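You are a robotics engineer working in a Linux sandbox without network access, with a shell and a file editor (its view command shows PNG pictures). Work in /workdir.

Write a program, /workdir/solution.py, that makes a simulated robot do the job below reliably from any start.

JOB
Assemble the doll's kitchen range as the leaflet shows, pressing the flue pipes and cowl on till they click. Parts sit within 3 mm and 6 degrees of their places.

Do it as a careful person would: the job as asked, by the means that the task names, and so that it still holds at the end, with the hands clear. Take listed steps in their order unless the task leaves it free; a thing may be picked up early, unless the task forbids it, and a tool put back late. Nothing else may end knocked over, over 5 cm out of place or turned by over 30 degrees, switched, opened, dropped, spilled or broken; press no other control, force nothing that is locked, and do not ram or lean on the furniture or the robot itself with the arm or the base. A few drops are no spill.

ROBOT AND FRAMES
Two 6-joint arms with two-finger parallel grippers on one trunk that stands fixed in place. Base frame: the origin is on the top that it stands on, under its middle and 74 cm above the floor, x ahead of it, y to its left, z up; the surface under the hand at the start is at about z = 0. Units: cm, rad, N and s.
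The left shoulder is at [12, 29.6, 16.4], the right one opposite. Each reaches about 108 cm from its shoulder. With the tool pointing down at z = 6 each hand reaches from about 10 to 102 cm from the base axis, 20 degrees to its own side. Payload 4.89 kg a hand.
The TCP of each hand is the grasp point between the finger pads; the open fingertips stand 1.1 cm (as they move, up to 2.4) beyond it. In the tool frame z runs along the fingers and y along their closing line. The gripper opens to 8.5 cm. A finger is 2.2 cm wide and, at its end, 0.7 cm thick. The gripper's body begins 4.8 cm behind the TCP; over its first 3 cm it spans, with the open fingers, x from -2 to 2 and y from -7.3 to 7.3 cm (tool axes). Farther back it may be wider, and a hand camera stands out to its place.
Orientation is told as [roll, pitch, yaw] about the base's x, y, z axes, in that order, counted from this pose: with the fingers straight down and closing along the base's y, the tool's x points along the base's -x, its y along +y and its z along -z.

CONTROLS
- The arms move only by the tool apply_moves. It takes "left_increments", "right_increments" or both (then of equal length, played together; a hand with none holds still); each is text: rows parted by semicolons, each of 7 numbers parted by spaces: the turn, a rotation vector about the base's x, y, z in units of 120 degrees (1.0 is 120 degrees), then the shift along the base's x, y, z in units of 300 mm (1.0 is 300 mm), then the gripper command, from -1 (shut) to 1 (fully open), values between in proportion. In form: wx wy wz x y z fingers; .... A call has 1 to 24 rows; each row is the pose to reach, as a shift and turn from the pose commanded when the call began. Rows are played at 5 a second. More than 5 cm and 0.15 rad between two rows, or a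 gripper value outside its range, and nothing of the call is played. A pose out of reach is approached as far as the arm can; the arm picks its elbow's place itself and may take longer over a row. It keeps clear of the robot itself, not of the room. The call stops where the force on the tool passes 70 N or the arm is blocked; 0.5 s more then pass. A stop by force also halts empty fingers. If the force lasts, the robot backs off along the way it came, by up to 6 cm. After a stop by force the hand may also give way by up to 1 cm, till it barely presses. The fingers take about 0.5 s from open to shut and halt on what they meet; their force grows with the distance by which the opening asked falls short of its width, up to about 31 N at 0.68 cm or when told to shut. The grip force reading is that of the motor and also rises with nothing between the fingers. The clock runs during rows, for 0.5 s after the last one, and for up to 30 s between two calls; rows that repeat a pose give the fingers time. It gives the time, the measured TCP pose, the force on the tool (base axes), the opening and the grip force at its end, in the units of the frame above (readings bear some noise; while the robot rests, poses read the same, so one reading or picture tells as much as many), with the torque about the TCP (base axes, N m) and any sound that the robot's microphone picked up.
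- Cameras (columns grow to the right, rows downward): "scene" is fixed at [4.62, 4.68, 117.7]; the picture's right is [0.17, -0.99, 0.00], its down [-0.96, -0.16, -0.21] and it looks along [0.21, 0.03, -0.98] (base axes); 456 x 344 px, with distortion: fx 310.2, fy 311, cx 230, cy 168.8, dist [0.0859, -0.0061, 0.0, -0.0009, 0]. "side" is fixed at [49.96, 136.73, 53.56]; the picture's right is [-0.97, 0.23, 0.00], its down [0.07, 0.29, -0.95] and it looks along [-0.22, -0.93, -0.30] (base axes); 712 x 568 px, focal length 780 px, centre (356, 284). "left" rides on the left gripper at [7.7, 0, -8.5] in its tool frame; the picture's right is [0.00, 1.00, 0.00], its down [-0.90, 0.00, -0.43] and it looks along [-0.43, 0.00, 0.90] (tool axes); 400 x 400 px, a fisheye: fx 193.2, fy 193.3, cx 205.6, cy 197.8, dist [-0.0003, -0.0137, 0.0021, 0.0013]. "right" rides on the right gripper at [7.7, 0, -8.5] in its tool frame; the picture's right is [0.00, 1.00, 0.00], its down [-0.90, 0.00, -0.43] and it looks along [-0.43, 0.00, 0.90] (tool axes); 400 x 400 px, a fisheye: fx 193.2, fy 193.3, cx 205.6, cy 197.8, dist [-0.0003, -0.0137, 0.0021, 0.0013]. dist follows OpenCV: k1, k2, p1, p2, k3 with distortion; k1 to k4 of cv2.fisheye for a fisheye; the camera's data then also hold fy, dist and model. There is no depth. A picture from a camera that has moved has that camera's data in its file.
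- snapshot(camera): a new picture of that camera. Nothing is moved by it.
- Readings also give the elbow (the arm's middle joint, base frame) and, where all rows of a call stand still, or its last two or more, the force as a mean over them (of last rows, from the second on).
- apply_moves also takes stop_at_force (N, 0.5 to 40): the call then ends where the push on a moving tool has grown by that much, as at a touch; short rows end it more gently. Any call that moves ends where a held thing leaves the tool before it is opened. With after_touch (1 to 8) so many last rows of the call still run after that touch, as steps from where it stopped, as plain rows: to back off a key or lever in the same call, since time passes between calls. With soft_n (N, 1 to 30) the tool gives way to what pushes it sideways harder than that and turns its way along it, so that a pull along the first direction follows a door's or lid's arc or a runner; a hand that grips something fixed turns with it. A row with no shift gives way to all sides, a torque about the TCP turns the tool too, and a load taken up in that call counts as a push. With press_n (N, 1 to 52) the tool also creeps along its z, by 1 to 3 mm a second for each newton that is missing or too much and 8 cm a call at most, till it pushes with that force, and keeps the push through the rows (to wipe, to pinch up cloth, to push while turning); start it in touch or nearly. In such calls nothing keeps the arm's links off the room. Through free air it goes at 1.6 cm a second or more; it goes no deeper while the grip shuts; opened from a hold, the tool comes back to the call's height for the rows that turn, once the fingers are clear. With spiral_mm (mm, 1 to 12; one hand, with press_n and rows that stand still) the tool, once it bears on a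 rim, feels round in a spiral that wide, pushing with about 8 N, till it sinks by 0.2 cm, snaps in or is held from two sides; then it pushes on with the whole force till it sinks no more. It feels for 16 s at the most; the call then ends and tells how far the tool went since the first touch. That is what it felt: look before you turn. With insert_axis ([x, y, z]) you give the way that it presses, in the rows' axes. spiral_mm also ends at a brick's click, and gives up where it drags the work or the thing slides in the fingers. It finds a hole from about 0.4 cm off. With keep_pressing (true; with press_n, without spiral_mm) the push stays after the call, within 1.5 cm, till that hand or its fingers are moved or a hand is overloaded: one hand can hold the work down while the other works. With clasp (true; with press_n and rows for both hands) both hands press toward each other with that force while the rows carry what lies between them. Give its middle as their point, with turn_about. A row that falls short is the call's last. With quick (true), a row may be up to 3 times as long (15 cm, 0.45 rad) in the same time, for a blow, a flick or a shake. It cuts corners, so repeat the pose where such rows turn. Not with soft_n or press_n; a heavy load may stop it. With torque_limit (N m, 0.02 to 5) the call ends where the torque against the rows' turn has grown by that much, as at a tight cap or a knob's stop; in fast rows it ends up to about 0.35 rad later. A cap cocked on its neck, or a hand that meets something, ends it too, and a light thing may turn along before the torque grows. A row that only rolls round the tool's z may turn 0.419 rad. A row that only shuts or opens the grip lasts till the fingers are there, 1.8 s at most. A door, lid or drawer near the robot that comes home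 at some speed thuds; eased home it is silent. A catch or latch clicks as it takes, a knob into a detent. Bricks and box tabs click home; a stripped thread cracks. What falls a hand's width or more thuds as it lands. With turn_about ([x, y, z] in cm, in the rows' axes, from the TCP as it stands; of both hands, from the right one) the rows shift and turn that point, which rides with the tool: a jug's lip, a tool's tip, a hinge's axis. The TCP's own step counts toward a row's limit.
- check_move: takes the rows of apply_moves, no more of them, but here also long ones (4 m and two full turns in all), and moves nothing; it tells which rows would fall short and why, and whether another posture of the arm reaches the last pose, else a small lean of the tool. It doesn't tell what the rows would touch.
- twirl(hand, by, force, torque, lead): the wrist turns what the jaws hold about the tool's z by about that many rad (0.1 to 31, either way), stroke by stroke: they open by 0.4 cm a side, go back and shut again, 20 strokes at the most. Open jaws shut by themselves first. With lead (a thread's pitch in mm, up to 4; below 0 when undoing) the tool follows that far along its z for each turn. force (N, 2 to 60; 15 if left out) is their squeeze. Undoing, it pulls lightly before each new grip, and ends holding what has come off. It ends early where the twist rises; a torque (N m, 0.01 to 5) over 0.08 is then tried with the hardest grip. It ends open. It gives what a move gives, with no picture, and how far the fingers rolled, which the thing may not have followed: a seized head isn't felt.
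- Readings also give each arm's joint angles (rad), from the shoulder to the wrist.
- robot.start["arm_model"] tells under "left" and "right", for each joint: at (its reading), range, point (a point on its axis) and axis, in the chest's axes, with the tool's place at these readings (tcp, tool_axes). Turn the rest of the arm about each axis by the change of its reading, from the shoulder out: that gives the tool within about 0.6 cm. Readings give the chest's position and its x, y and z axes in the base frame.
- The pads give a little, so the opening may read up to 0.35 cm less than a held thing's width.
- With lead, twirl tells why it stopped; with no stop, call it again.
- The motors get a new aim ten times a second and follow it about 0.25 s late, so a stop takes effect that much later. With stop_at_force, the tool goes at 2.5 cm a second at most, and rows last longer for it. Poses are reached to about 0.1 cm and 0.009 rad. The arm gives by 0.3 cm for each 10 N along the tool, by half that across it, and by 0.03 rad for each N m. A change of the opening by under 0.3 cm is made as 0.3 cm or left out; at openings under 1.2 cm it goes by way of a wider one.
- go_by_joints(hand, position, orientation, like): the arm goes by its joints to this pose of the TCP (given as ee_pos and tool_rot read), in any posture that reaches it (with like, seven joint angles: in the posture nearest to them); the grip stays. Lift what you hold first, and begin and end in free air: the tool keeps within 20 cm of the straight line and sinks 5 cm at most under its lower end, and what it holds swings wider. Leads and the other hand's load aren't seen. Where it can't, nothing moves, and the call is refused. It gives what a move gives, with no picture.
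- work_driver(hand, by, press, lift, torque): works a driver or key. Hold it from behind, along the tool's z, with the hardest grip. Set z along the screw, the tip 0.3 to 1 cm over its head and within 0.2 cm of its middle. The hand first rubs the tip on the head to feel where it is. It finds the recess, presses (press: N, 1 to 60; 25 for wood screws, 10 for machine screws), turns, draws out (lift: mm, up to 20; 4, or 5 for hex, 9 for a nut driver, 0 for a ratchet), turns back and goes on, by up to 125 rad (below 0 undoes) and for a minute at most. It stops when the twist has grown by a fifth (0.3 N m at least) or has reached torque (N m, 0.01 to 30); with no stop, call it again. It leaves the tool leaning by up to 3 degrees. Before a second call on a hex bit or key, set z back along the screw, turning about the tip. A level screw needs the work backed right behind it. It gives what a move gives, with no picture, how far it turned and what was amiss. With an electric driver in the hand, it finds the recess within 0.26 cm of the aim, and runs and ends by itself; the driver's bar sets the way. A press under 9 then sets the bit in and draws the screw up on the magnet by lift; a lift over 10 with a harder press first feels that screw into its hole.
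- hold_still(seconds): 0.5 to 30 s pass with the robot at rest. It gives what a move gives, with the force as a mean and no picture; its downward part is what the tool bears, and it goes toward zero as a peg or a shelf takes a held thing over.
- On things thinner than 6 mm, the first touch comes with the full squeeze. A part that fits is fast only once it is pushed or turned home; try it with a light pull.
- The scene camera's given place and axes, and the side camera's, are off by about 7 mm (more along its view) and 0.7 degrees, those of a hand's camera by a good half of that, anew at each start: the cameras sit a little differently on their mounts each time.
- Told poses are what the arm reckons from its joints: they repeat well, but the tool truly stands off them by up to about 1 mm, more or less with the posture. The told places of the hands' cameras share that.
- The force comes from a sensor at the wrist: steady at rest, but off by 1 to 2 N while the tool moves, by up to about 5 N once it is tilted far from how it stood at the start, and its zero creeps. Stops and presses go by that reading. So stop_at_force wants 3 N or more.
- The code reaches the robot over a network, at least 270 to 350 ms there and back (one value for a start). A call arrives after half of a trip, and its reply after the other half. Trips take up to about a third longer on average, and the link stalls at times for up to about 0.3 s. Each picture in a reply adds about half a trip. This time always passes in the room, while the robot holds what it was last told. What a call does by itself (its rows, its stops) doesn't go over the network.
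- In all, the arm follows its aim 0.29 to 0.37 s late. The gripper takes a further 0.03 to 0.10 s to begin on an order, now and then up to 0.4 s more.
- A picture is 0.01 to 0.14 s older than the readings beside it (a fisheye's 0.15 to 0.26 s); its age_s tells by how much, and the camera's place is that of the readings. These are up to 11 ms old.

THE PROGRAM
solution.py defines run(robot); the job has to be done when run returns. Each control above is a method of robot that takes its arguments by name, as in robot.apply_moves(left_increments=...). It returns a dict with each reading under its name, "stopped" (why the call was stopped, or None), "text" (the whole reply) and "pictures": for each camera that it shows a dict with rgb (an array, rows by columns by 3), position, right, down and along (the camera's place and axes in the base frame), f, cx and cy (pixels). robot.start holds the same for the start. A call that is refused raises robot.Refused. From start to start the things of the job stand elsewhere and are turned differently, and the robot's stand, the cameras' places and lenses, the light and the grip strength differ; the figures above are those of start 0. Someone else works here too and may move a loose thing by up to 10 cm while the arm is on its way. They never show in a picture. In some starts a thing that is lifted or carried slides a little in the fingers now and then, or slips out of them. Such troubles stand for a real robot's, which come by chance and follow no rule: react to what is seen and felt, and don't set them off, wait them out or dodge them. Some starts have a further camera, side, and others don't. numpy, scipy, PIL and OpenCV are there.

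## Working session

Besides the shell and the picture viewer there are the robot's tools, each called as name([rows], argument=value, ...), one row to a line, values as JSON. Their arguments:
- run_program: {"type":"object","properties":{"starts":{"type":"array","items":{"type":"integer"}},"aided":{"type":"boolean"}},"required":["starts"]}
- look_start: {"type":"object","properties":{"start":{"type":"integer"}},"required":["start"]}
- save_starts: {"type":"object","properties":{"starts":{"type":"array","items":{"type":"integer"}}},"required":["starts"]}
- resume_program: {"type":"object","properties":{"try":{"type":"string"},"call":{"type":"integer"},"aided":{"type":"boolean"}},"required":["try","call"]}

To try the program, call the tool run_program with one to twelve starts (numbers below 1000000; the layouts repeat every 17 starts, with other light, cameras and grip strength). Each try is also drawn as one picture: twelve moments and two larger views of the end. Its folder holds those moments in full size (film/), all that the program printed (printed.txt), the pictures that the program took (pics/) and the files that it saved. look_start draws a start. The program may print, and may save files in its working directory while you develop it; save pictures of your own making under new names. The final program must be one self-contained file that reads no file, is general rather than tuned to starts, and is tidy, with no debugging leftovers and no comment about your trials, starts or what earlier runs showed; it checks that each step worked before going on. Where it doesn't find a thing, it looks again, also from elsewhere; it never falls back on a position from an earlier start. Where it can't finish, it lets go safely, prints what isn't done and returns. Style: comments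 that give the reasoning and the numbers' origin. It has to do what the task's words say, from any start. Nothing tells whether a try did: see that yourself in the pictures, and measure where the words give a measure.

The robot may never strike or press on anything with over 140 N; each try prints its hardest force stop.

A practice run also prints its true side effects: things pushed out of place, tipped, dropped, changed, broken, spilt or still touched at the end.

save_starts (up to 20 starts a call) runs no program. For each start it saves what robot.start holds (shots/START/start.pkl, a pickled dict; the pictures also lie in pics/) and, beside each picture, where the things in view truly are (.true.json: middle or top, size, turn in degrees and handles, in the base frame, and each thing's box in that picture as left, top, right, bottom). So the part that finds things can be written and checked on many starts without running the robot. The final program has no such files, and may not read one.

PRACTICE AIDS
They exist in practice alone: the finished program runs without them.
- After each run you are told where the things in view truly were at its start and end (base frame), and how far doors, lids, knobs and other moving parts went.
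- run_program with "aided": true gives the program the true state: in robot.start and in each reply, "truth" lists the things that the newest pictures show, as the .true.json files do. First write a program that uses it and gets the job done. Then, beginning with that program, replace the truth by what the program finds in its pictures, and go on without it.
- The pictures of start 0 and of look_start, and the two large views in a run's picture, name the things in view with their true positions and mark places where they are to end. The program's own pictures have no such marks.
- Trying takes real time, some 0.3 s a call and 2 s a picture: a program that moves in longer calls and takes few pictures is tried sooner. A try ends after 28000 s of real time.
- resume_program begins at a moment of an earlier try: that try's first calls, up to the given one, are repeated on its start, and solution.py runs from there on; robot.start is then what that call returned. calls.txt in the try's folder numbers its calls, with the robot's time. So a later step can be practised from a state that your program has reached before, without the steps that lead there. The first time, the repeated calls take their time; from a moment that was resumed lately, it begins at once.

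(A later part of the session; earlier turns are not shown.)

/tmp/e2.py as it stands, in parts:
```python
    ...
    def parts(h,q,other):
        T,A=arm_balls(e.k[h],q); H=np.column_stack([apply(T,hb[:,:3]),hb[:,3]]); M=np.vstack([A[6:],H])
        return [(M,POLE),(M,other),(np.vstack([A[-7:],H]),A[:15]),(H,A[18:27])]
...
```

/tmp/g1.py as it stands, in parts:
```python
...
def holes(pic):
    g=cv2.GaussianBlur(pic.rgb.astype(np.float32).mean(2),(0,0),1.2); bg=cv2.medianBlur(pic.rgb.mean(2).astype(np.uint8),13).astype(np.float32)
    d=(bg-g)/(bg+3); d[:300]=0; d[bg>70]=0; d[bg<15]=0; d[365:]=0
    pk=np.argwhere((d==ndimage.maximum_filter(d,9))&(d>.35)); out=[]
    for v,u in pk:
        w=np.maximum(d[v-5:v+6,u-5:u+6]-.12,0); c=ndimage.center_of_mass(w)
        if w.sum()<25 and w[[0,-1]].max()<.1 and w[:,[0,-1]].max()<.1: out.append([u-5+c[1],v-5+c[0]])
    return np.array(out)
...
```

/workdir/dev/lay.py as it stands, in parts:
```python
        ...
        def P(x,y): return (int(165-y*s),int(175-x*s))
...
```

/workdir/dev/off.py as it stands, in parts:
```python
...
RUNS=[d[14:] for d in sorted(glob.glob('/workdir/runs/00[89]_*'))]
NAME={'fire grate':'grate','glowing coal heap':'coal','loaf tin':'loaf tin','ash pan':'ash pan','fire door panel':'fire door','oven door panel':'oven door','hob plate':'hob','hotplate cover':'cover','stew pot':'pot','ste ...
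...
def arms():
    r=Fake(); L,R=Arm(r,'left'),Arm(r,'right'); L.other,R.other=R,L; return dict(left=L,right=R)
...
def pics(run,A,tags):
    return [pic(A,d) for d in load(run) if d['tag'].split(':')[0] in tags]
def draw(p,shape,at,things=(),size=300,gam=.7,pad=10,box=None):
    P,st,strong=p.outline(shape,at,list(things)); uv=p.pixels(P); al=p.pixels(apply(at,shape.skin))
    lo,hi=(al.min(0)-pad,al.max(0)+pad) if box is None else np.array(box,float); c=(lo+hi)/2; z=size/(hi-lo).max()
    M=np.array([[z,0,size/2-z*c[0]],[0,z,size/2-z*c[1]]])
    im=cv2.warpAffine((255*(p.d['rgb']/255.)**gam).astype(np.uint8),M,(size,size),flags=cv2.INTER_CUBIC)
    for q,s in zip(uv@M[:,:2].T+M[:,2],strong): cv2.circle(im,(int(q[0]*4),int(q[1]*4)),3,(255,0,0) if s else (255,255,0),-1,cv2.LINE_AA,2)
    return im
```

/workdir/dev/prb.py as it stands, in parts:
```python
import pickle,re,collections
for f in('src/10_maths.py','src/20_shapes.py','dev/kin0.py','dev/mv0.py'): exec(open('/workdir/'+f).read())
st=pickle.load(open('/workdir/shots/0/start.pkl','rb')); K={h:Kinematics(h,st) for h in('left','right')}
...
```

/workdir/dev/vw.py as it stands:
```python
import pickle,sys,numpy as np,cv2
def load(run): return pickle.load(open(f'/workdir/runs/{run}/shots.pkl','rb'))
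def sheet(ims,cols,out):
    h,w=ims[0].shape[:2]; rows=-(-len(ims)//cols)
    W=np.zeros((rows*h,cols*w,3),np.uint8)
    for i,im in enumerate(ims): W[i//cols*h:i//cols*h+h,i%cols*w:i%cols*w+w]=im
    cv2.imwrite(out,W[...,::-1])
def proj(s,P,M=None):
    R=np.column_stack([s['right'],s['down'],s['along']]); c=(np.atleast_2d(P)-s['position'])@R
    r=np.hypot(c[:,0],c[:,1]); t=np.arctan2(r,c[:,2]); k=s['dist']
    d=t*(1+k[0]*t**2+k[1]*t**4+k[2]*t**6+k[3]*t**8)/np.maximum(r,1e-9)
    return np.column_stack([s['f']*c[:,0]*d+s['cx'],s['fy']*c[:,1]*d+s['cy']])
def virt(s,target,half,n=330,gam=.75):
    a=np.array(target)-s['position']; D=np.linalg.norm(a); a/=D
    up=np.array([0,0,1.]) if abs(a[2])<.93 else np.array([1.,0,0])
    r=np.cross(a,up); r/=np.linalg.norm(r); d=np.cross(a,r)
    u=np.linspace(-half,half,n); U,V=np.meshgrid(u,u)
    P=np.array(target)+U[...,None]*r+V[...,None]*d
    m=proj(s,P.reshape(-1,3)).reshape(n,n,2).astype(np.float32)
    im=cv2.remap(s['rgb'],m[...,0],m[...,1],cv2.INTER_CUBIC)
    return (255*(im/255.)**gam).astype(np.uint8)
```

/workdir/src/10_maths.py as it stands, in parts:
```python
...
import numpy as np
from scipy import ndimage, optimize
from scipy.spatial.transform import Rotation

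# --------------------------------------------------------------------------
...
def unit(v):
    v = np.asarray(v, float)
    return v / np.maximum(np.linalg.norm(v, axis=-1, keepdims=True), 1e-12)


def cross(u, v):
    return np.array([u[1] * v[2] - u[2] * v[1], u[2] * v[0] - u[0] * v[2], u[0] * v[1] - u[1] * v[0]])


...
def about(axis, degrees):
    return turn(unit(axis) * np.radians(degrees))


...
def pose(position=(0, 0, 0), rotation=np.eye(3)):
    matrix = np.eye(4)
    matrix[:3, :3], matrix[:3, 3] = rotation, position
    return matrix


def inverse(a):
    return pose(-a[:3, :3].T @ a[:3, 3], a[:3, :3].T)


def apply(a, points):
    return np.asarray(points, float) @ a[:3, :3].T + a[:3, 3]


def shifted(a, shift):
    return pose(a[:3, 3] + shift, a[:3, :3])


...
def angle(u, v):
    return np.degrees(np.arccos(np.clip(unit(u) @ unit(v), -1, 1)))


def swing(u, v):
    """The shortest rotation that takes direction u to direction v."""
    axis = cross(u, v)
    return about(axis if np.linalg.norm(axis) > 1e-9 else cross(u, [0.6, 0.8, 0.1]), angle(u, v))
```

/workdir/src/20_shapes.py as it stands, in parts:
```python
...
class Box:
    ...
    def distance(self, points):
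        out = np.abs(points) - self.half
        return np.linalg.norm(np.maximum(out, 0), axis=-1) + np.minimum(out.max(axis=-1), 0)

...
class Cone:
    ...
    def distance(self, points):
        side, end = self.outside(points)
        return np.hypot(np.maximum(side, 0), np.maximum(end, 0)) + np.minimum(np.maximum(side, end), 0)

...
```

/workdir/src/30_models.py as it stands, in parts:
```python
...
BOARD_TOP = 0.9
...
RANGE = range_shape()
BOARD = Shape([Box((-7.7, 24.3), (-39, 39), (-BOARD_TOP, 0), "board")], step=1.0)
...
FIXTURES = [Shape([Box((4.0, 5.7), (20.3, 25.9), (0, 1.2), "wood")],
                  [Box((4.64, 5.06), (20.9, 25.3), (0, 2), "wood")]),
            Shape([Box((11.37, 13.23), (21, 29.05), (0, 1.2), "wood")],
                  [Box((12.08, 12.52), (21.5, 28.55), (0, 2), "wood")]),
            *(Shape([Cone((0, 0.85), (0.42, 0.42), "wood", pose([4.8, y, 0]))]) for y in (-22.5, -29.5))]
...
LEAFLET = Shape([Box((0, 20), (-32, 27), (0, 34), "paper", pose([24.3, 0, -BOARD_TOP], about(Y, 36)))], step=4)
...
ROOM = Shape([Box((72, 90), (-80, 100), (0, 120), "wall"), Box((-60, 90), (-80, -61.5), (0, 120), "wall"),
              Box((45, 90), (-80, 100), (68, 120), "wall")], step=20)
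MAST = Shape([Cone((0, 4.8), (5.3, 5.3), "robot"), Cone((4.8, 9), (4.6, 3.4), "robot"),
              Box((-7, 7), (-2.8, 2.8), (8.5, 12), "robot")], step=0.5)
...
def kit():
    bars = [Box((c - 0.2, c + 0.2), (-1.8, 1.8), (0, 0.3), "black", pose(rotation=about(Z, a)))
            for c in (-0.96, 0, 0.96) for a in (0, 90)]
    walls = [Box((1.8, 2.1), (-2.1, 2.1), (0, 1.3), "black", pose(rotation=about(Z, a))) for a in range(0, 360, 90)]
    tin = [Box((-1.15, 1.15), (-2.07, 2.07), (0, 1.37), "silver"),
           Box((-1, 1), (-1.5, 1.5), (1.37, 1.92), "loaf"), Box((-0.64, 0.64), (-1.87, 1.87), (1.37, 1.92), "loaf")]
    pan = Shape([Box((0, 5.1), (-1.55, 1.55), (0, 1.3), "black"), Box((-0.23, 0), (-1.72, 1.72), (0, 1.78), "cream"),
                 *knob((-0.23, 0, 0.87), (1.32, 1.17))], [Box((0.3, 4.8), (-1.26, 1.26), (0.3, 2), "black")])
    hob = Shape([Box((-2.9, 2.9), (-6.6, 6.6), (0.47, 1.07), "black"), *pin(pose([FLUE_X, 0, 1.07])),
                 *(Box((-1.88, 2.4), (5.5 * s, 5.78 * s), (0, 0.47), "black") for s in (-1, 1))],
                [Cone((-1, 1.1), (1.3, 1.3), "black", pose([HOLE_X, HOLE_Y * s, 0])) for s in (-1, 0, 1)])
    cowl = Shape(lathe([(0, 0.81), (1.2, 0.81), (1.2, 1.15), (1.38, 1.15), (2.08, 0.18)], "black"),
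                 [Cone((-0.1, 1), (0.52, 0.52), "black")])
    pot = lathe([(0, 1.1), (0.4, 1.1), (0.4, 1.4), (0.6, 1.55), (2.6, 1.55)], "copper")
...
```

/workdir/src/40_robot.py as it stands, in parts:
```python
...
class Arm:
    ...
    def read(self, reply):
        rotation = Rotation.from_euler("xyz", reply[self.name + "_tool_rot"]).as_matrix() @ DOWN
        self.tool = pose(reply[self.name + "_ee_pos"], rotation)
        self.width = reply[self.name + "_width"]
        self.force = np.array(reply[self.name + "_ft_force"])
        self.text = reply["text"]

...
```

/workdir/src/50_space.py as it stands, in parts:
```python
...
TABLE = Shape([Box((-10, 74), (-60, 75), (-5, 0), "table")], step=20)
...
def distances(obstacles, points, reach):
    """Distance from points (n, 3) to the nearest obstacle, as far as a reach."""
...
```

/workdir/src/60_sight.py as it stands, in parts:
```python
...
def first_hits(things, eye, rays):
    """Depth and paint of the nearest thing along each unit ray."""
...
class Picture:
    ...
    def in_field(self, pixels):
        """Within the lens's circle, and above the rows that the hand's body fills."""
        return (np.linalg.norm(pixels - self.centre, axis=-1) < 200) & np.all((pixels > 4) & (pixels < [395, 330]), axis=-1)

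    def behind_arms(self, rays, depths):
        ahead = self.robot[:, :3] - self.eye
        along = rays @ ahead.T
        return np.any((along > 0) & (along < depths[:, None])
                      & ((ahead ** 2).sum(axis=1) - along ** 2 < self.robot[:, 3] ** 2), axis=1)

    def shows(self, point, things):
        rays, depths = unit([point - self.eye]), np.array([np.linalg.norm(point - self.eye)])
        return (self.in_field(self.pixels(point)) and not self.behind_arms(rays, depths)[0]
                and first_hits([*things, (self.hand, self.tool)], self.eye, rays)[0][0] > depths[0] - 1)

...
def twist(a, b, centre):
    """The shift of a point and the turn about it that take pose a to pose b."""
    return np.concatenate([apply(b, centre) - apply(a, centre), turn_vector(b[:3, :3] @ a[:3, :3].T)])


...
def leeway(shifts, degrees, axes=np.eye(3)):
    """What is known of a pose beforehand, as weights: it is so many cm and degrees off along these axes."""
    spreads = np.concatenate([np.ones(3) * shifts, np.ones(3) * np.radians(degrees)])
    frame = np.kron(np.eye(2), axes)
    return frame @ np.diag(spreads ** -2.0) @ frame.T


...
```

```bash
cd /workdir && python3 - <<'E'
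s=open('src/10_maths.py').read()
s=s.replace("from scipy import ndimage, optimize\n","from scipy import ndimage\nfrom scipy.spatial import ConvexHull\n")
open('src/10_maths.py','w').write(s)
E
cat > src/55_world.py <<'E'
# --------------------------------------------------------------------------
# What is known of where things are.
# --------------------------------------------------------------------------

@lru_cache(maxsize=None)
def rests(part):
    """The ways in which a part can lie on a flat top, as rotations. It lies
    steadily where no tilt of up to 14 degrees would lower its middle."""
    shape, random = part.shape, np.random.default_rng(0)
    cloud = random.uniform(shape.low, shape.high, (20000, 3))
    hull = ConvexHull(shape.skin - cloud[shape.distance(cloud) < 0].mean(axis=0))
    faces, heights = hull.equations[:, :3], -hull.equations[:, 3]
    tried = np.vstack([faces, unit(random.normal(size=(4000, 3)))])
    lifts = (tried @ hull.points[hull.vertices].T).max(axis=1)
    found = []
    for index in np.argsort(heights):
        down = faces[index]
        known = any(angle(down, t[:3, :3] @ other) < 20 for other in found for t in part.turns)
        if not known and heights[index] <= lifts[tried @ down > np.cos(np.radians(14))].min() + 0.005:
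            found.append(down)
    return [swing(down, -Z) for down in found]


def headings(part, rest):
    """A rest turned about the vertical, in steps that move the part's rim by about a centimetre."""
    span = 360 / part.order if abs(rest[2, 2]) > 0.99 else 360
    return [about(Z, a) @ rest for a in np.linspace(0, span, int(span * part.shape.radius / 55) + 1, endpoint=False)]


class World:
    def __init__(self):
        self.range = None  # the range's pose; it is fixed on the board, but the board can slide
        self.loose = {}  # the parts that lie about, with their poses
        self.fitted = {}  # the parts in the range, with their poses in it

    def fixed(self):
        room = [(shape, np.eye(4)) for shape in (TABLE, ROOM, MAST)]
        if self.range is None:
            return room
        return (room + [(shape, self.range) for shape in (BOARD, RANGE, LEAFLET, *FIXTURES)]
                + [(part.shape, self.range @ at) for part, at in self.fitted.items()])

    def things(self, *but):
        """Everything but the given shapes."""
        things = self.fixed() + [(part.shape, at) for part, at in self.loose.items()]
        return [thing for thing in things if thing[0] not in but]

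    def ground(self, points):
        """Height of the table, board or plinth under each point."""
        heights = np.zeros(len(points))
        for box in (BOARD.solids[0], RANGE.solids[0]) if self.range is not None else ():
            at = self.range @ box.at
            heights[np.all(np.abs(apply(inverse(at), points)[:, :2]) < box.half[:2], axis=1)] = at[2, 3] + box.half[2]
        return heights

    def laid(self, shape, rotation, point):
        """The pose of a shape that is let down at a point until it touches."""
        at = pose(point - rotation @ shape.centre, rotation)
        skin = apply(at, shape.skin)
        return shifted(at, Z * (self.ground(skin) - skin[:, 2]).max())

    def tilts(self, shape, point):
        """A part that lies across the edge of the board or plinth may lean away from it."""
        ring = np.array([about(Z, a) @ X for a in range(0, 360, 15)])
        heights = self.ground(point + 0.8 * shape.radius * ring)
        if np.ptp(heights) < 0.5:
            return [np.eye(3)]
        return [about(cross(heights @ ring, Z), a) for a in (0, 14, 28, 42)]


E
cat > /tmp/v.py <<'E'
exec(open('dev/off.py').read())
for p in kit(): print(p.name,round(p.shape.radius,1),[((r.T@-Z).round(2).tolist(),len(headings(p,r))) for r in rests(p)])
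E
./py /tmp/v.py
```

```text
grate 3.2 [([0.0, 0.0, -1.0], 6), ([0.0, 0.0, 1.0], 6), ([1.0, 0.0, -0.0], 21)]
loaf tin 2.7 [([0.0, 0.0, -1.0], 9), ([0.0, 0.0, 1.0], 9), ([1.0, 0.0, -0.0], 18), ([0.0, 1.0, -0.0], 18)]
coal 2.0 [([0.0, 0.0, -1.0], 1), ([0.0, 0.0, 1.0], 1), ([0.77, 0.63, 0.0], 14)]
ash pan 3.9 [([0.0, 0.0, -1.0], 26), ([0.09, 0.0, 1.0], 26), ([0.03, -1.0, -0.0], 26), ([0.03, 1.0, -0.0], 26), ([1.0, 0.0, -0.0], 26)]
fire door 3.1 [([1.0, 0.0, -0.0], 21), ([-0.95, 0.32, 0.0], 21), ([0.0, 0.0, -1.0], 21), ([0.0, 0.0, 1.0], 21), ([0.0, 1.0, -0.0], 21)]
oven door 4.6 [([1.0, 0.0, -0.0], 31), ([-0.98, 0.18, 0.0], 31), ([0.0, 1.0, -0.0], 31)]
hob 7.4 [([0.0, 0.0, -1.0], 49), ([-0.2, 0.0, 0.98], 49), ([1.0, 0.0, -0.0], 49), ([-1.0, 0.0, -0.0], 49), ([0.0, 1.0, -0.0], 49)]
long pipe 3.3 [([0.71, 0.71, 0.0], 22), ([0.0, 0.0, -1.0], 1)]
brass pipe 2.2 [([0.71, 0.71, 0.0], 15), ([0.0, 0.0, -1.0], 1), ([0.0, 0.0, 1.0], 1)]
cowl 1.5 [([0.13, 0.56, 0.82], 10), ([0.0, 0.0, 1.0], 1), ([0.36, 0.89, -0.27], 10), ([0.0, 0.0, -1.0], 1)]
pot 2.3 [([0.0, 0.0, -1.0], 8), ([-0.42, -0.68, -0.6], 16), ([-0.72, -0.34, -0.6], 16), ([-0.08, -0.79, -0.6], 16), ([-0.8, 0.0, -0.6], 16), ([0.27, -0.75, -0.6], 16), ([-0.72, 0.34, -0.6], 16), ([-0.82, -0.58, 0.0], 16), ([-0.98, -0.2, 0.0], 16), ([-0.98, 0.2, 0.0], 16), ([-0.82, 0.58, 0.0], 16), ([0.0, 0.0, 1.0], 8)]
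cover 1.9 [([0.0, 0.0, -1.0], 1), ([-0.71, 0.41, 0.57], 13), ([0.0, 0.0, 1.0], 1)]
kettle 2.6 [([0.0, 0.0, -1.0], 18), ([-0.76, 0.65, -0.0], 18), ([-0.95, 0.3, -0.0], 18), ([-0.44, 0.9, -0.0], 18), ([-0.99, -0.1, -0.0], 18), ([-0.05, 1.0, -0.0], 18), ([-0.87, -0.49, -0.0], 18), ([0.35, 0.94, -0.0], 18), ([0.69, 0.72, -0.0], 18), ([0.92, 0.39, -0.0], 18), ([1.0, 0.0, -0.0], 18), ([0.92, -0.39, -0.0], 18), ([-0.74, 0.52, 0.42], 18), ([-0.91, 0.0, 0.42], 18), ([-0.8, -0.43, 0.42], 18), ([0.55, 0.72, 0.42], 18), ([0.86, 0.27, 0.42], 18), ([0.86, -0.27, 0.42], 18), ([0.14, 0.94, 0.32], 18), ([-0.69, 0.6, -0.4], 18), ([-0.87, 0.27, -0.4], 18), ([-0.4, 0.82, -0.4], 18), ([-0.91, -0.09, -0.4], 18), ([-0.05, 0.91, -0.4], 18), ([-0.8, -0.44, -0.4], 18), ([0.32, 0.86, -0.4], 18), ([-0.56, -0.72, -0.4], 18), ([0.63, 0.66, -0.4], 18), ([0.84, 0.36, -0.4], 18), ([0.92, 0.0, -0.4], 18), ([0.4, -0.82, -0.4], 18), ([0.84, -0.36, -0.4], 18)]
lid 1.8 [([0.0, 0.0, -1.0], 1), ([-0.41, 0.63, 0.66], 12), ([0.0, 0.0, 1.0], 1)]
```

```bash
cd /workdir && cat > /tmp/v.py <<'E'
exec(open('dev/off.py').read())
p=kit()[4]; shape=p.shape; random = np.random.default_rng(0)
cloud = random.uniform(shape.low, shape.high, (20000, 3)); c=cloud[shape.distance(cloud) < 0].mean(axis=0); print(c,shape.low,shape.high)
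hull = ConvexHull(shape.skin - c)
for a in (-14,-7,0,7,14): print(a,(hull.points@(about(Y,a)@-Z)).max())
print([r.T@-Z for r in rests(p)])
E
./py /tmp/v.py
```

```text
[-0.042 -0.053  1.887] [-1.18 -2.13  0.  ] [0.15 2.13 3.78]
-14 1.8775189952342843
-7 1.8965139980998251
0 1.8872363454614738
7 1.8863851487725558
14 1.8574122943936122
[array([ 1.,  0., -0.]), array([-0.949,  0.316,  0.   ]), array([ 0.,  0., -1.]), array([0., 0., 1.]), array([ 0.,  1., -0.])]
```

```bash
cd /workdir && python3 - <<'E'
s=open('src/55_world.py').read()
a=s.index('    """The ways in which'); b=s.index('def headings')
s=s[:a]+'''    """The ways in which a part can lie on a flat top, as rotations, upright first.
    It lies steadily where no tilt of 12 degrees would lower its middle."""
    shape = part.shape
    cloud = np.random.default_rng(0).uniform(shape.low, shape.high, (20000, 3))
    hull = ConvexHull(shape.skin - cloud[shape.distance(cloud) < 0].mean(axis=0))
    tilted = np.array([about(Z, a) @ about(Y, 12) @ -Z for a in range(0, 360, 3)])
    found = []
    for *down, depth in sorted(hull.equations, key=lambda face: (face[2] > -0.999, -face[3])):
        if any(np.dot(down, t[:3, :3] @ rest[2]) < -0.9 for rest in found for t in part.turns):
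            continue
        rest = swing(down, -Z)
        if (tilted @ rest @ hull.points[hull.vertices].T).max(axis=1).min() > -depth - 0.003:
            found.append(rest)
    return found


'''+s[b:]
open('src/55_world.py','w').write(s)
E
cat > /tmp/v.py <<'E'
exec(open('dev/off.py').read())
for p in kit(): t=time.time(); print(p.name,round(p.shape.radius,1),[((r.T@-Z).round(2).tolist(),len(headings(p,r))) for r in rests(p)],round(time.time()-t,1))
E
./py /tmp/v.py
```

```text
grate 3.2 [([0.0, 0.0, -1.0], 6), ([0.0, 0.0, 1.0], 6), ([1.0, 0.0, -0.0], 21)] 0.0
loaf tin 2.7 [([0.0, 0.0, -1.0], 9), ([0.0, 0.0, 1.0], 9), ([1.0, 0.0, -0.0], 18), ([0.0, 1.0, -0.0], 18)] 0.0
coal 2.0 [([0.0, 0.0, -1.0], 1), ([0.0, 0.0, 1.0], 1), ([0.77, 0.63, 0.0], 14)] 0.1
ash pan 3.9 [([0.0, 0.0, -1.0], 26), ([0.09, 0.0, 1.0], 26), ([0.03, -1.0, -0.0], 26), ([0.03, 1.0, -0.0], 26), ([1.0, 0.0, -0.0], 26)] 0.0
fire door 3.1 [([1.0, 0.0, -0.0], 21), ([-0.95, 0.32, 0.0], 21)] 0.0
oven door 4.6 [([1.0, 0.0, -0.0], 31), ([-0.98, 0.18, 0.0], 31)] 0.0
hob 7.4 [([0.0, 0.0, -1.0], 49), ([-0.2, 0.0, 0.98], 49), ([1.0, 0.0, -0.0], 49)] 0.0
long pipe 3.3 [([0.0, 0.0, -1.0], 1), ([0.71, 0.71, 0.0], 22)] 0.0
brass pipe 2.2 [([0.0, 0.0, -1.0], 1), ([0.71, 0.71, 0.0], 15), ([0.0, 0.0, 1.0], 1)] 0.0
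cowl 1.5 [([0.0, 0.0, -1.0], 1), ([0.13, 0.56, 0.82], 10), ([0.0, 0.0, 1.0], 1), ([0.36, 0.89, -0.27], 10)] 0.0
pot 2.3 [([0.0, 0.0, -1.0], 8), ([-0.42, -0.68, -0.6], 16), ([-0.72, -0.34, -0.6], 16), ([0.03, -0.8, -0.6], 16), ([-0.79, 0.12, -0.6], 16), ([0.46, -0.65, -0.6], 16), ([-0.82, -0.58, 0.0], 16), ([-0.99, -0.1, 0.0], 16), ([-0.92, 0.4, 0.0], 16), ([0.0, 0.0, 1.0], 8)] 0.0
cover 1.9 [([0.0, 0.0, -1.0], 1), ([-0.71, 0.41, 0.57], 13), ([0.0, 0.0, 1.0], 1)] 0.1
kettle 2.6 [([0.0, 0.0, -1.0], 18), ([-0.76, 0.65, -0.0], 18), ([-0.98, 0.2, -0.0], 18), ([-0.35, 0.94, -0.0], 18), ([-0.95, -0.3, -0.0], 18), ([0.15, 0.99, -0.0], 18), ([0.61, 0.79, -0.0], 18), ([0.92, 0.39, -0.0], 18), ([0.99, -0.1, -0.0], 18), ([0.82, -0.57, -0.0], 18), ([-0.79, 0.44, 0.42], 18), ([-0.91, 0.0, 0.42], 18), ([-0.79, -0.44, 0.42], 18), ([0.63, 0.65, 0.42], 18), ([0.89, 0.18, 0.42], 18), ([0.86, -0.27, 0.42], 18), ([-0.8, 0.44, -0.4], 18), ([-0.48, 0.78, -0.4], 18), ([-0.92, 0.0, -0.4], 18), ([-0.05, 0.91, -0.4], 18), ([-0.8, -0.44, -0.4], 18), ([0.4, 0.82, -0.4], 18), ([-0.48, -0.78, -0.4], 18), ([0.75, 0.52, -0.4], 18), ([0.91, 0.09, -0.4], 18), ([0.4, -0.82, -0.4], 18), ([0.84, -0.36, -0.4], 18)] 0.0
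lid 1.8 [([0.0, 0.0, -1.0], 1), ([-0.41, 0.63, 0.66], 12), ([0.0, 0.0, 1.0], 1)] 0.1
```

```bash
cd /workdir && cat > src/65_find.py <<'E'
# --------------------------------------------------------------------------
# Finding: each pixel is likened to the kit's paints, and drawings of a part,
# in every way that it can lie, are matched to the patches of its paint.
# --------------------------------------------------------------------------

# Mean and spread of each paint's tone, beside that of the table in the same
# light: the logarithms of brightness, of red over blue and of green over both.
TONES = {"table": ((0, 0, 0), (0.1, 0.03, 0.015)), "board": ((-0.2, 0.33, 0.03), (0.1, 0.04, 0.02)),
         "black": ((-0.95, -0.1, 0), (0.3, 0.1, 0.03)), "coal": ((-1.1, 0.05, -0.03), (0.3, 0.2, 0.06)),
         "silver": ((-0.1, -0.1, 0), (0.35, 0.07, 0.03)), "loaf": ((-0.5, 1.05, 0), (0.2, 0.15, 0.05)),
         "cream": ((0, 0.12, 0.02), (0.15, 0.06, 0.02)), "brass": ((-0.6, 1.3, 0.35), (0.4, 0.4, 0.15)),
         "copper": ((-0.7, 1.0, -0.15), (0.45, 0.35, 0.1)), "blue": ((-0.6, -0.85, 0.1), (0.25, 0.2, 0.07)),
         "green": ((-1.1, -0.3, 0.45), (0.35, 0.15, 0.12)), "slate": ((-0.6, -0.2, 0), (0.25, 0.08, 0.03))}
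PAINTS = list(TONES)[2:]
ANY, SEEN = len(PAINTS), len(PAINTS) + 1  # two more layers of a picture's paints
SEARCHED = ((-6, 54), (-58, 58))  # the table between the robot's bases, the leaflet and its edges


def tones(picture, world):
    """The picture's tones with the light taken out, and masks of where bare table and board would be seen."""
    pixels = np.stack(np.meshgrid(*[np.arange(0.5, 400, 2)] * 2), axis=-1).reshape(-1, 2)
    rays = picture.rays(pixels)
    depths, paints = first_hits([*world.fixed(), (picture.hand, picture.tool)], picture.eye, rays)
    seen = (picture.in_field(pixels) & ~picture.behind_arms(rays, depths) & np.isin(paints, ("table", "board")))
    masks = [cv2.resize(mask.reshape(200, 200).astype(np.uint8), (400, 400), interpolation=cv2.INTER_NEAREST)
             for mask in (seen, (paints == "table") & (world.range is not None))]
    seen, on_table = cv2.erode(masks[0], np.ones((5, 5))) > 0, masks[1] > 0
    tone = np.log(picture.image + 8) @ np.float32([[1 / 3, 1, -0.5], [1 / 3, 0, 1], [1 / 3, -1, -0.5]])
    light = tone - np.where(on_table[..., None], 0, np.float32(TONES["board"][0]))
    # The light is the median over 12 cm. Hidden pixels, set to the lowest and highest in turn, don't sway it.
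    scale, level = np.float32([80, 200, 400]), np.median(light[seen], axis=0)
    coded = np.where(seen[..., None], (light - level) * scale + 128, np.indices((400, 400, 1)).sum(axis=0) % 2 * 255)
    window = int(6 * picture.focal[0] / (picture.eye[2] + 2)) * 2 + 1
    light = (cv2.medianBlur(np.clip(coded + 0.5, 0, 255).astype(np.uint8), window) - np.float32(128)) / scale + level
    near = [cv2.dilate(mask.astype(np.uint8), np.ones((5, 5))) > 0 for mask in (on_table, ~on_table)]
    return tone - light, seen, near


def paint_layers(picture, world):
    """For each pixel how like each paint it is, how unlike the ground, and whether it is seen."""
    if picture.paints is None:
        tone, seen, near = tones(picture, world)

        def density(mean, spread):
            return (1 + (((tone - np.float32(mean)) / np.float32(spread)) ** 2).sum(axis=-1) / 6) ** -4.5 / np.prod(spread)

        ground = 0
        for mask, (mean, spread) in zip(near, TONES.values()):
            shadow = density(np.add(mean, (-0.3, 0, 0)), np.multiply(spread, (2, 1.5, 1.5)))
            ground = ground + mask * (3 * density(mean, spread) + 0.5 * shadow)
        each = np.dstack([density(*TONES[paint]) for paint in PAINTS])
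        best = each.max(axis=-1, keepdims=True)
        painted = best / (best + ground[..., None])
        layers = np.dstack([painted * np.sqrt(each / best), painted, np.ones((400, 400))])
        picture.paints = np.uint8(255 * layers * seen[..., None])
    return picture.paints


def layers_at(picture, world, points):
    column, row = np.moveaxis(np.clip(picture.pixels(points).round().astype(int), 0, 399), -1, 0)
    return paint_layers(picture, world)[row, column].astype(np.float32) / 255


class Patch:
    """The paints about a point of a picture, on a grid that suits a shape's size."""

    def __init__(self, picture, world, shape, middle, slide):
        self.shape, self.eye, self.slide = shape, picture.eye, slide
        cells = np.stack(np.meshgrid(*[np.arange(-18 - slide, 19 + slide)] * 2), axis=-1)
        self.grid = middle + (shape.radius + 0.4) / 17 * cells @ swing(Z, middle - self.eye)[:, :2].T
        self.layers = layers_at(picture, world, self.grid)
        self.rays = unit(self.grid[slide:slide + 37, slide:slide + 37].reshape(-1, 3) - self.eye)

    def match(self, at):
        """Slides a drawing of the shape over the patch. Gives the best share of pixels that agree,
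        among those in the drawing and the painted ones just outside it, and where that is."""
        paints = first_hits([(self.shape, at)], self.eye, self.rays)[1].reshape(37, 37)

        def overlap(layer, mask):
            return cv2.matchTemplate(np.ascontiguousarray(self.layers[..., layer]), np.float32(mask), cv2.TM_CCORR)

        inside = paints != ""
        filled = ndimage.binary_fill_holes(inside)
        ring = ndimage.binary_dilation(filled, iterations=3) & ~filled
        agree = sum(overlap(PAINTS.index(paint), paints == paint) for paint in np.unique(paints[inside]))
        share = agree / (0.7 * overlap(SEEN, inside) + 0.3 * inside.sum() + overlap(ANY, ring) + 1)
        row, column = np.unravel_index(share.argmax(), share.shape)
        return share.max(), self.grid[row + 18, column + 18]


def sighted(world, shape, rotation, eye, point):
    """The pose of a shape that lies on the line of sight through a point."""
    for _ in range(2):
        at = world.laid(shape, rotation, point)
        point = eye + (point - eye) * (apply(at, shape.centre)[2] - eye[2]) / (point[2] - eye[2])
    return world.laid(shape, rotation, point)


def showing(pictures, point, things):
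    """The pictures that show a point, the nearest first."""
    pictures = [p for p in pictures if np.linalg.norm(p.eye - point) < 42 and p.shows(point, things)]
    return sorted(pictures, key=lambda p: np.linalg.norm(p.eye - point))


def paint_map(pictures, world):
    """The paints as from above, at 0.4 cm a cell; near pictures count most."""
    grid = np.stack(np.meshgrid(*(np.arange(*span, 0.4) for span in SEARCHED), [1.6], indexing="ij"), axis=-1)[:, :, 0]
    total = sum(layers_at(p, world, grid) * (30 / np.linalg.norm(grid - p.eye, axis=-1, keepdims=True)) ** 10
                for p in pictures)
    return grid, total / (total[..., SEEN:] + 0.02)


def spots(shape, grid, layers):
    """Where there is most of a shape's main paint."""
    paint = PAINTS.index(shape.paints[0])
    heat = ndimage.gaussian_filter(layers[..., paint], shape.radius)
    peaks = (heat == ndimage.maximum_filter(heat, 5)) & (heat > 0.2 * heat.max()) & (heat > 0.03)
    return grid[peaks][np.argsort(-heat[peaks])[:8]]


def settle(part, guess, pictures, world, reaches=(4, 3, 2, 2)):
    """Fits a loose part. One that is then found all but flat on the ground does lie flat on it."""
    things, shape = world.things(part.shape), part.shape
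    at, found = fit(shape, guess, leeway((0.5, 0.5, 0.15), (6, 6, 15)), pictures, things, reaches)
    for rest, spin in itertools.product(rests(part), part.turns):
        down = (at @ spin)[:3, :3] @ -rest[2]
        if angle(down, -Z) < 7:
            flat = world.laid(shape, swing(down, -Z) @ at[:3, :3], apply(at, shape.centre))
            if abs(twist(at, flat, shape.centre)[2]) < 0.25:
                snapped = fit(shape, flat, leeway((0.3, 0.3, 0.04), (0.5, 0.5, 8)), pictures, things, (2, 2))
                return snapped if snapped[1] > found - 0.08 else (at, found)
    return at, found


def merit(part, at, found, pictures, world):
    """How well a pose explains the pictures' paints and edges, from 0 to 1."""
    middle = apply(at, part.shape.centre)
    return np.mean([Patch(p, world, part.shape, middle, 1).match(at)[0] for p in pictures]) * (0.4 + 0.6 * found)


def recognise(part, point, pictures, world):
    """The merit and pose of a part, if it is the thing that lies at about this point."""
    shape, pictures = part.shape, showing(pictures, point, world.fixed())[:3]
    if not pictures:
        return 0.0, None
    patch, tries = Patch(pictures[0], world, shape, point, 12), []
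    for rest, tilt in itertools.product(rests(part), world.tilts(shape, point)):
        for rotation in headings(part, rest):
            share, where = patch.match(sighted(world, shape, tilt @ rotation, patch.eye, point))
            tries.append((share, where, tilt @ rotation))
    tries.sort(key=lambda t: -t[0])
    results = [(0.0, None)]
    for share, where, rotation in tries[:3]:
        if share > 0.2:
            at, found = settle(part, sighted(world, shape, rotation, patch.eye, where), pictures, world)
            results.append((merit(part, at, found, pictures, world), at))
    return max(results, key=lambda r: r[0])


E
cat > /tmp/v.py <<'E'
exec(open('dev/off.py').read())
cal=pickle.load(open('dev/cal.pkl','rb')); parts={p.name:p for p in kit()}
T={k:[] for k in TONES}; T['shadow']=[]
for run in RUNS:
    A=arms(); P=pics(run,A,('survey',)); W=World(); W.range=cal[run,'at']
    for h,a in A.items(): a.mount=cal[run,h]
    tr=P[-1].d['truth']; tn={}
    def tone(p):
        if p not in tn: tn[p]=tones(p,W)
        return tn[p]
    for n,k in NAME.items():
        t=tr[n]; part=parts[k]; c=np.array(t['centre'])
        if k=='oven door': continue
        if k in('fire door','long pipe','brass pipe'):
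            s,at=recognise(part,c,P,W)
            if at is None: print(run,k,'none'); continue
        else:
            if t['tilt']>3: continue
            at=W.laid(part.shape,about(Z,t['yaw']+90),c); at,f=settle(part,at,showing(P,c,W.fixed())[:3],W)
        for p in showing(P,c,W.fixed())[:2]:
            uv=p.pixels(apply(at,part.shape.skin)); lo=np.clip(uv.min(0).astype(int)-2,0,399); hi=np.clip(uv.max(0).astype(int)+3,0,399)
            g=np.stack(np.meshgrid(np.arange(lo[0],hi[0]),np.arange(lo[1],hi[1])),-1); pa=first_hits([(part.shape,at)],p.eye,p.rays(g.reshape(-1,2).astype(float)))[1].reshape(g.shape[:2])
            to,seen,near=tone(p)
            for q in set(pa.ravel())-{''}:
                m=ndimage.binary_erosion(pa==q)&seen[g[...,1],g[...,0]]; v=to[g[...,1],g[...,0]][m]
                if len(v): T[q].append(v[np.random.choice(len(v),min(len(v),60),replace=False)])
    for p in list(tn)[:6]:
        to,seen,near=tone(p)
        for q,m in(('table',near[0]&~near[1]),('board',near[1]&~near[0])):
            v=to[m&seen]
            if len(v): T[q].append(v[np.random.choice(len(v),300)])
        # board against table across the edge
        a=cv2.dilate(np.uint8(near[0]&near[1]),np.ones((15,15)))>0; lg=np.log(p.image+8)@np.float32([[1/3,1,-.5],[1/3,0,1],[1/3,-1,-.5]])
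        m1,m2=a&seen&~near[0],a&seen&~near[1]
        if m1.sum()>300 and m2.sum()>300: T['shadow'].append((np.median(lg[m1],0)-np.median(lg[m2],0))[None])
    W0=World()
    for p in showing(P,apply(W.range,[0,0,9]),[])[:2]:
        to,seen,near=tones(p,W0); g=np.stack(np.meshgrid(np.arange(0,400,3),np.arange(0,400,3)),-1).reshape(-1,2); pa=first_hits([(RANGE,W.range)],p.eye,p.rays(g.astype(float)))[1]
        for q in('green','slate'): T[q].append(to[g[:,1],g[:,0]][(pa==q)&seen[g[:,1],g[:,0]]])
for q,v in T.items():
    v=np.vstack(v); p=np.percentile(v,[5,16,50,84,95],axis=0); print(q,len(v),'med',p[2].round(2),'sd',((p[3]-p[1])/2).round(3),'5%',p[0].round(2),'95%',p[4].round(2))
E
time ./py /tmp/v.py
```

```text
table 28800 med [ 0.  0. -0.] sd [0.037 0.014 0.005] 5% [-0.3  -0.02 -0.01] 95% [0.06 0.12 0.01]
board 28800 med [-0.2   0.33  0.03] sd [0.075 0.016 0.006] 5% [-0.82  0.11 -0.01] 95% [-0.11  0.35  0.04]
black 10264 med [-0.95  0.04 -0.03] sd [0.246 0.072 0.016] 5% [-1.48 -0.08 -0.07] 95% [-0.47  0.25  0.  ]
coal 1560 med [-1.21  0.17 -0.07] sd [0.24  0.202 0.046] 5% [-1.67 -0.   -0.17] 95% [-0.81  0.75 -0.01]
silver 5756 med [-0.3   0.08 -0.02] sd [0.39  0.143 0.016] 5% [-0.83 -0.12 -0.03] 95% [0.33 0.34 0.03]
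loaf 1560 med [-0.44  0.94  0.07] sd [0.089 0.101 0.024] 5% [-0.67  0.64  0.01] 95% [-0.27  1.04  0.1 ]
cream 2892 med [0.04 0.21 0.02] sd [0.163 0.039 0.012] 5% [-0.67  0.11  0.  ] 95% [0.16 0.34 0.05]
brass 2777 med [-0.77  1.09  0.27] sd [0.341 0.342 0.112] 5% [-1.12  0.54  0.12] 95% [-0.08  1.56  0.44]
copper 3360 med [-0.73  0.93 -0.03] sd [0.564 0.401 0.039] 5% [-1.92  0.1  -0.24] 95% [0.17 1.79 0.03]
blue 1920 med [-0.63 -0.51 -0.01] sd [0.227 0.179 0.02 ] 5% [-1.   -0.69 -0.04] 95% [-0.18 -0.15  0.02]
green 18412 med [-0.55  0.26  0.19] sd [0.557 0.107 0.126] 5% [-1.74 -0.06  0.03] 95% [0.15 0.37 0.38]
slate 14191 med [-0.42  0.27 -0.02] sd [0.181 0.088 0.023] 5% [-0.86  0.   -0.05] 95% [-0.16  0.37  0.04]
shadow 95 med [-0.23  0.2   0.04] sd [0.078 0.01  0.005] 5% [-0.38  0.19  0.03] 95% [-0.16  0.26  0.04]
real	1m2.640s
user	0m58.550s
sys	0m4.115s
```

```bash
cd /workdir && sed -i 's/"board": ((-0.2, 0.33, 0.03), (0.1, 0.04, 0.02))/"board": ((-0.23, 0.2, 0.04), (0.09, 0.025, 0.012))/; s/"table": ((0, 0, 0), (0.1, 0.03, 0.015))/"table": ((0, 0, 0), (0.07, 0.025, 0.012))/; s|window = int(6 \* picture.focal\[0\] / (picture.eye\[2\] + 2)) \* 2 + 1|window = 251 if world.range is None else int(6 * picture.focal[0] / (picture.eye[2] + 2)) * 2 + 1|' src/65_find.py && time ./py /tmp/v.py
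```

```text
table 28800 med [-0.  0.  0.] sd [0.038 0.011 0.005] 5% [-0.3  -0.04 -0.01] 95% [0.05 0.03 0.01]
board 28800 med [-0.23  0.2   0.04] sd [0.074 0.012 0.006] 5% [-0.84 -0.01 -0.01] 95% [-0.14  0.23  0.05]
black 10264 med [-0.97 -0.08 -0.02] sd [0.245 0.07  0.015] 5% [-1.5  -0.14 -0.06] 95% [-0.5   0.16  0.01]
coal 1560 med [-1.24  0.1  -0.06] sd [0.254 0.169 0.042] 5% [-1.69 -0.02 -0.17] 95% [-0.85  0.64 -0.  ]
silver 5752 med [-0.32 -0.04 -0.01] sd [0.397 0.1   0.017] 5% [-0.85 -0.13 -0.03] 95% [0.31 0.22 0.03]
loaf 1560 med [-0.46  0.87  0.08] sd [0.085 0.08  0.025] 5% [-0.69  0.58  0.01] 95% [-0.28  0.92  0.11]
cream 2892 med [0.01 0.08 0.03] sd [0.169 0.038 0.012] 5% [-0.71 -0.02  0.01] 95% [0.13 0.21 0.06]
brass 2777 med [-0.82  0.98  0.28] sd [0.337 0.343 0.113] 5% [-1.15  0.41  0.13] 95% [-0.11  1.44  0.45]
copper 3360 med [-0.74  0.87 -0.03] sd [0.578 0.389 0.04 ] 5% [-1.92  0.04 -0.24] 95% [0.15 1.75 0.04]
blue 1920 med [-0.66 -0.64  0.  ] sd [0.227 0.187 0.02 ] 5% [-1.05 -0.82 -0.03] 95% [-0.23 -0.27  0.03]
green 18412 med [-1.21 -0.12  0.26] sd [0.592 0.09  0.121] 5% [-2.06 -0.28  0.04] 95% [-0.25  0.05  0.42]
slate 14191 med [-0.66 -0.01 -0.02] sd [0.252 0.094 0.022] 5% [-1.21 -0.16 -0.04] 95% [-0.44  0.16  0.05]
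shadow 95 med [-0.23  0.2   0.04] sd [0.078 0.01  0.005] 5% [-0.38  0.19  0.03] 95% [-0.16  0.26  0.04]
real	1m2.768s
user	0m59.088s
sys	0m3.747s
```

```bash
cd /workdir && python3 - <<'E'
s=open('src/65_find.py').read()
a=s.index('TONES = {'); b=s.index('PAINTS = ')
s=s[:a]+'''TONES = {"table": ((0, 0, 0), (0.07, 0.02, 0.01)), "board": ((-0.23, 0.2, 0.04), (0.08, 0.02, 0.01)),
         "black": ((-1, -0.08, -0.02), (0.27, 0.07, 0.02)), "coal": ((-1.25, 0.15, -0.07), (0.27, 0.18, 0.04)),
         "silver": ((-0.2, -0.07, -0.01), (0.4, 0.06, 0.02)), "loaf": ((-0.46, 0.85, 0.08), (0.12, 0.1, 0.03)),
         "cream": ((0.02, 0.09, 0.03), (0.15, 0.04, 0.015)), "brass": ((-0.75, 1, 0.28), (0.35, 0.33, 0.1)),
         "copper": ((-0.7, 0.85, -0.05), (0.55, 0.35, 0.05)), "blue": ((-0.66, -0.64, 0), (0.25, 0.17, 0.03)),
         "green": ((-1.3, -0.12, 0.3), (0.5, 0.1, 0.1)), "slate": ((-0.7, -0.03, -0.02), (0.25, 0.1, 0.03))}
'''+s[b:]
s+='''def find_range(pictures, world):
    """The range's rough pose: it is the only green thing on the table, and it faces the robot."""
    grid, layers = paint_map(pictures, world)
    heat = ndimage.gaussian_filter(layers[..., PAINTS.index("green")], 10)
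    point = grid.reshape(-1, 3)[heat.argmax()]
    picture = min(pictures, key=lambda p: np.linalg.norm(p.eye - point))
    height = BOARD_TOP + RANGE.centre[2]

    def at_height(p):
        return picture.eye + (p - picture.eye) * (height - picture.eye[2]) / (p[2] - picture.eye[2])

    def standing(p, yaw):
        return pose(at_height(p) - about(Z, yaw) @ RANGE.centre, about(Z, yaw))

    patch = Patch(picture, world, RANGE, at_height(point), 12)
    share, where, yaw = max(((*patch.match(standing(point, yaw)), yaw) for yaw in range(-40, 41, 5)), key=lambda t: t[0])
    for p in pictures:
        p.paints = None  # they were worked out without the board
    return standing(where, yaw) if share > 0.4 else None


def in_holders(part, pictures, world):
    """Merits and poses of a door, if it stands in one of the holders."""
    for holder, yaw in itertools.product(FIXTURES[:2] if "door" in part.name else (), (0, 180)):
        if holder.holes[0].half[1] > part.shape.high[1]:
            guess = world.range @ pose(holder.centre * [1, 1, 0], about(Z, yaw))
            views = showing(pictures, apply(guess, part.shape.high * Z), world.fixed())[:4]
            at, found = fit(part.shape, guess, leeway((0.1, 0.1, 0.04), (0.5, 2, 1)), views, world.things(part.shape))
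            yield merit(part, at, found, views, world) if views else 0.0, at


def identify(parts, pictures, world):
    """Enters the parts that the pictures show. The best matches claim their places first."""
    grid, layers = paint_map(pictures, world)
    claims = []
    for part in parts:
        claims += [(*recognise(part, point, pictures, world), part) for point in spots(part.shape, grid, layers)]
        claims += [(*result, part) for result in in_holders(part, pictures, world)]
    for score, at, part in sorted(claims, key=lambda claim: -claim[0]):
        others = [(other.shape, place) for other, place in world.loose.items()]
        if score > 0.15 and part not in world.loose and distances(others, apply(at, [part.shape.centre]), 2)[0] > 1:
            world.loose[part] = at
    return claims


'''
open('src/65_find.py','w').write(s)
E
cat > dev/t_find.py <<'E'
exec(open('dev/off.py').read())
cal=pickle.load(open('dev/cal.pkl','rb')); K=kit(); parts={p.name:p for p in K}; out={}
for run in [r for r in RUNS if r[9:] in sys.argv[1:] or len(sys.argv)<2]:
    A=arms(); P=pics(run,A,('survey',)); W=World(); t0=time.process_time()
    g=find_range(P[:7],W); e=twist(cal[run,'at'],g,np.zeros(3)) if g is not None else None
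    W.range=cal[run,'at']; t1=time.process_time()
    for h,a in A.items(): a.mount=cal[run,h]
    C=identify(K,P,W); tr={NAME[k]:v for k,v in P[-1].d['truth'].items() if k in NAME}; o=[]
    for p in K:
        c=np.array(tr[p.name]['centre']); d=lambda at:np.linalg.norm((apply(at,p.shape.centre)-c)[:2])
        good=max([s for s,at,q in C if q is p and at is not None and d(at)<1.2]+[0]); bad=max([s for s,at,q in C if q is p and at is not None and d(at)>=1.2]+[0])
        rival=max([s for s,at,q in C if q is not p and at is not None and np.linalg.norm((apply(at,q.shape.centre)-c)[:2])<1.5]+[0])
        ok=p in W.loose and d(W.loose[p])<1.2
        o.append('%s%s %d/%d/%d'%('' if ok else '!!',p.name[:5],good*100,bad*100,rival*100))
    print(run[9:],None if e is None else e[[0,1,5]].round(2),'%.0f %.0fs'%(t1-t0,time.process_time()-t1),' '.join(o),flush=True)
    pickle.dump({p.name:at for p,at in W.loose.items()},open(f'/tmp/loose{run[9:]}.pkl','wb'))
E
export OMP_NUM_THREADS=1 OPENBLAS_NUM_THREADS=1; (./py dev/t_find.py 2 7 9 23 > /tmp/o1 2>&1 &  ./py dev/t_find.py 34 18 20 38 > /tmp/o2 2>&1; wait); cat /tmp/o1 /tmp/o2
```

```text
2 [ 0.36  0.5  -0.  ] 1 24s grate 78/42/31 !!loaf  0/31/0 coal 71/17/23 ash p 65/36/37 fire  77/0/28 oven  15/28/0 hob 65/25/0 long  64/40/42 brass 59/16/0 cowl 70/49/12 pot 65/31/65 cover 66/31/24 kettl 54/0/0 lid 59/65/31
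23 [0.35 0.15 0.  ] 1 35s grate 50/43/38 !!loaf  0/32/15 coal 70/24/26 ash p 67/35/39 fire  81/13/23 oven  19/23/0 hob 64/25/0 long  68/44/43 brass 64/12/0 cowl 72/47/0 pot 49/35/48 cover 73/38/32 kettl 58/0/0 lid 61/48/35
7 [-0.67 -0.27  0.09] 1 31s grate 64/33/46 loaf  39/32/15 coal 76/18/20 ash p 67/36/37 fire  87/25/25 !!oven  11/25/0 hob 63/23/0 long  70/42/43 brass 65/16/0 cowl 70/49/15 pot 45/39/33 cover 62/33/32 kettl 53/0/0 lid 64/33/39
9 [-0.18 -0.16 -0.  ] 1 37s grate 56/36/35 !!loaf  0/25/17 coal 71/20/18 ash p 71/35/36 fire  63/16/18 !!oven  14/18/1 hob 63/23/0 long  63/41/36 brass 61/10/0 cowl 66/47/0 pot 50/37/49 cover 68/26/23 kettl 50/0/0 lid 58/49/37
18 [-0.4  0.1 -0. ] 1 30s grate 68/34/37 !!loaf  0/29/0 coal 70/15/22 ash p 69/37/39 fire  86/0/29 !!oven  10/29/0 hob 63/28/0 long  70/42/30 brass 62/16/0 cowl 69/47/0 pot 55/38/45 cover 71/31/29 kettl 45/0/0 lid 65/45/38
20 [ 0.76 -0.27 -0.  ] 1 33s grate 68/35/48 !!loaf  0/30/14 coal 62/15/20 ash p 67/37/37 fire  71/27/28 oven  15/28/1 hob 62/24/0 long  70/40/45 brass 64/15/0 cowl 62/48/0 pot 57/43/52 cover 64/32/29 kettl 55/0/0 lid 57/52/43
34 [ 0.32  0.02 -0.  ] 1 30s grate 58/39/44 !!loaf  0/31/15 coal 66/19/28 ash p 66/38/33 fire  66/4/19 !!oven  11/19/0 hob 67/26/0 long  66/43/39 brass 60/15/0 cowl 71/44/0 pot 46/28/48 cover 70/28/27 kettl 54/0/0 lid 56/48/28
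38 [-0.53 -0.6  -0.09] 1 37s grate 73/38/34 !!loaf  0/38/14 coal 70/18/22 ash p 64/33/36 fire  85/12/0 oven  17/30/0 hob 54/25/0 long  67/44/31 brass 58/12/0 cowl 70/50/15 pot 55/33/52 cover 38/36/12 kettl 56/0/0 lid 60/52/33
```

```bash
cd /workdir && python3 - <<'E'
s=open('src/30_models.py').read()
s=s.replace('''    tin = [Box((-1.15, 1.15), (-2.07, 2.07), (0, 1.37), "silver"),
           Box((-1, 1), (-1.5, 1.5), (1.37, 1.92), "loaf"), Box((-0.64, 0.64), (-1.87, 1.87), (1.37, 1.92), "loaf")]''','''    tin = [Box((-1, 1), (-1.5, 1.5), (1.37, 1.92), "loaf"), Box((-0.64, 0.64), (-1.87, 1.87), (1.37, 1.92), "loaf"),
           Box((-1.15, 1.15), (-2.07, 2.07), (0, 1.37), "silver")]''')
open('src/30_models.py','w').write(s)
E
cat > /tmp/v.py <<'E'
exec(open('dev/off.py').read())
cal=pickle.load(open('dev/cal.pkl','rb')); K=kit(); parts={p.name:p for p in K}; ims=[]
run='009_start'+sys.argv[1]
A=arms(); P=pics(run,A,('close',)); W=World(); W.range=cal[run,'at']
for h,a in A.items(): a.mount=cal[run,h]
for n,k in NAME.items():
    Q=[p for p in P if p.d['tag']=='close:'+n]; part=parts[k]
    if not Q: continue
    c=np.array(Q[-1].d['truth'][n]['centre']); t=time.time()
    s,at=recognise(part,c,Q,W) if k!='oven door' else max(in_holders(part,Q,W),key=lambda r:r[0])
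    f=fit(part.shape,at,leeway(.001,.01),Q,W.things(),(2,))[1]
    print(k,round(s,2),round(f,2),(apply(at,part.shape.centre)-c).round(2),round(angle(at[:3,2],Z)),Q[-1].d['truth'][n]['tilt'],round(time.time()-t,1))
    ims+=[draw(p,part.shape,at,W.things(),size=228) for p in Q]
sheet(ims,7,'/tmp/a.png')
E
./py /tmp/v.py 38
```

```text
grate 0.75 0.79 [ 0.04  0.05 -0.12] 1 0 0.8
coal 0.66 0.85 [-0.03  0.05 -0.62] 178 0 0.5
loaf tin 0.49 0.55 [-0.11  0.08 -0.16] 0 0 0.8
ash pan 0.63 0.64 [-0.05 -0.03 -0.02] 1 0 0.9
fire door 0.72 0.82 [-0.03 -0.07 -0.04] 90 90 0.5
oven door 0.16 0.66 [-0.   -0.01 -0.01] 2 0 0.2
hob 0.32 0.81 [ 0.03 -0.   -0.42] 179 0 1.6
cover 0.34 0.41 [ 0.21  0.15 -0.08] 144 30 0.6
pot 0.49 0.49 [ 0.04  0.23 -0.37] 2 0 0.8
lid 0.43 0.58 [-0.06  0.16 -0.34] 129 0 0.5
kettle 0.46 0.5 [ 0.41  0.43 -0.38] 67 0 1.7
long pipe 0.7 0.85 [-0.08  0.09  0.02] 90 89 0.5
brass pipe 0.62 0.63 [0.   0.17 0.01] 90 88 0.5
cowl 0.75 0.89 [-0.09  0.15 -0.06] 0 0 0.5
```

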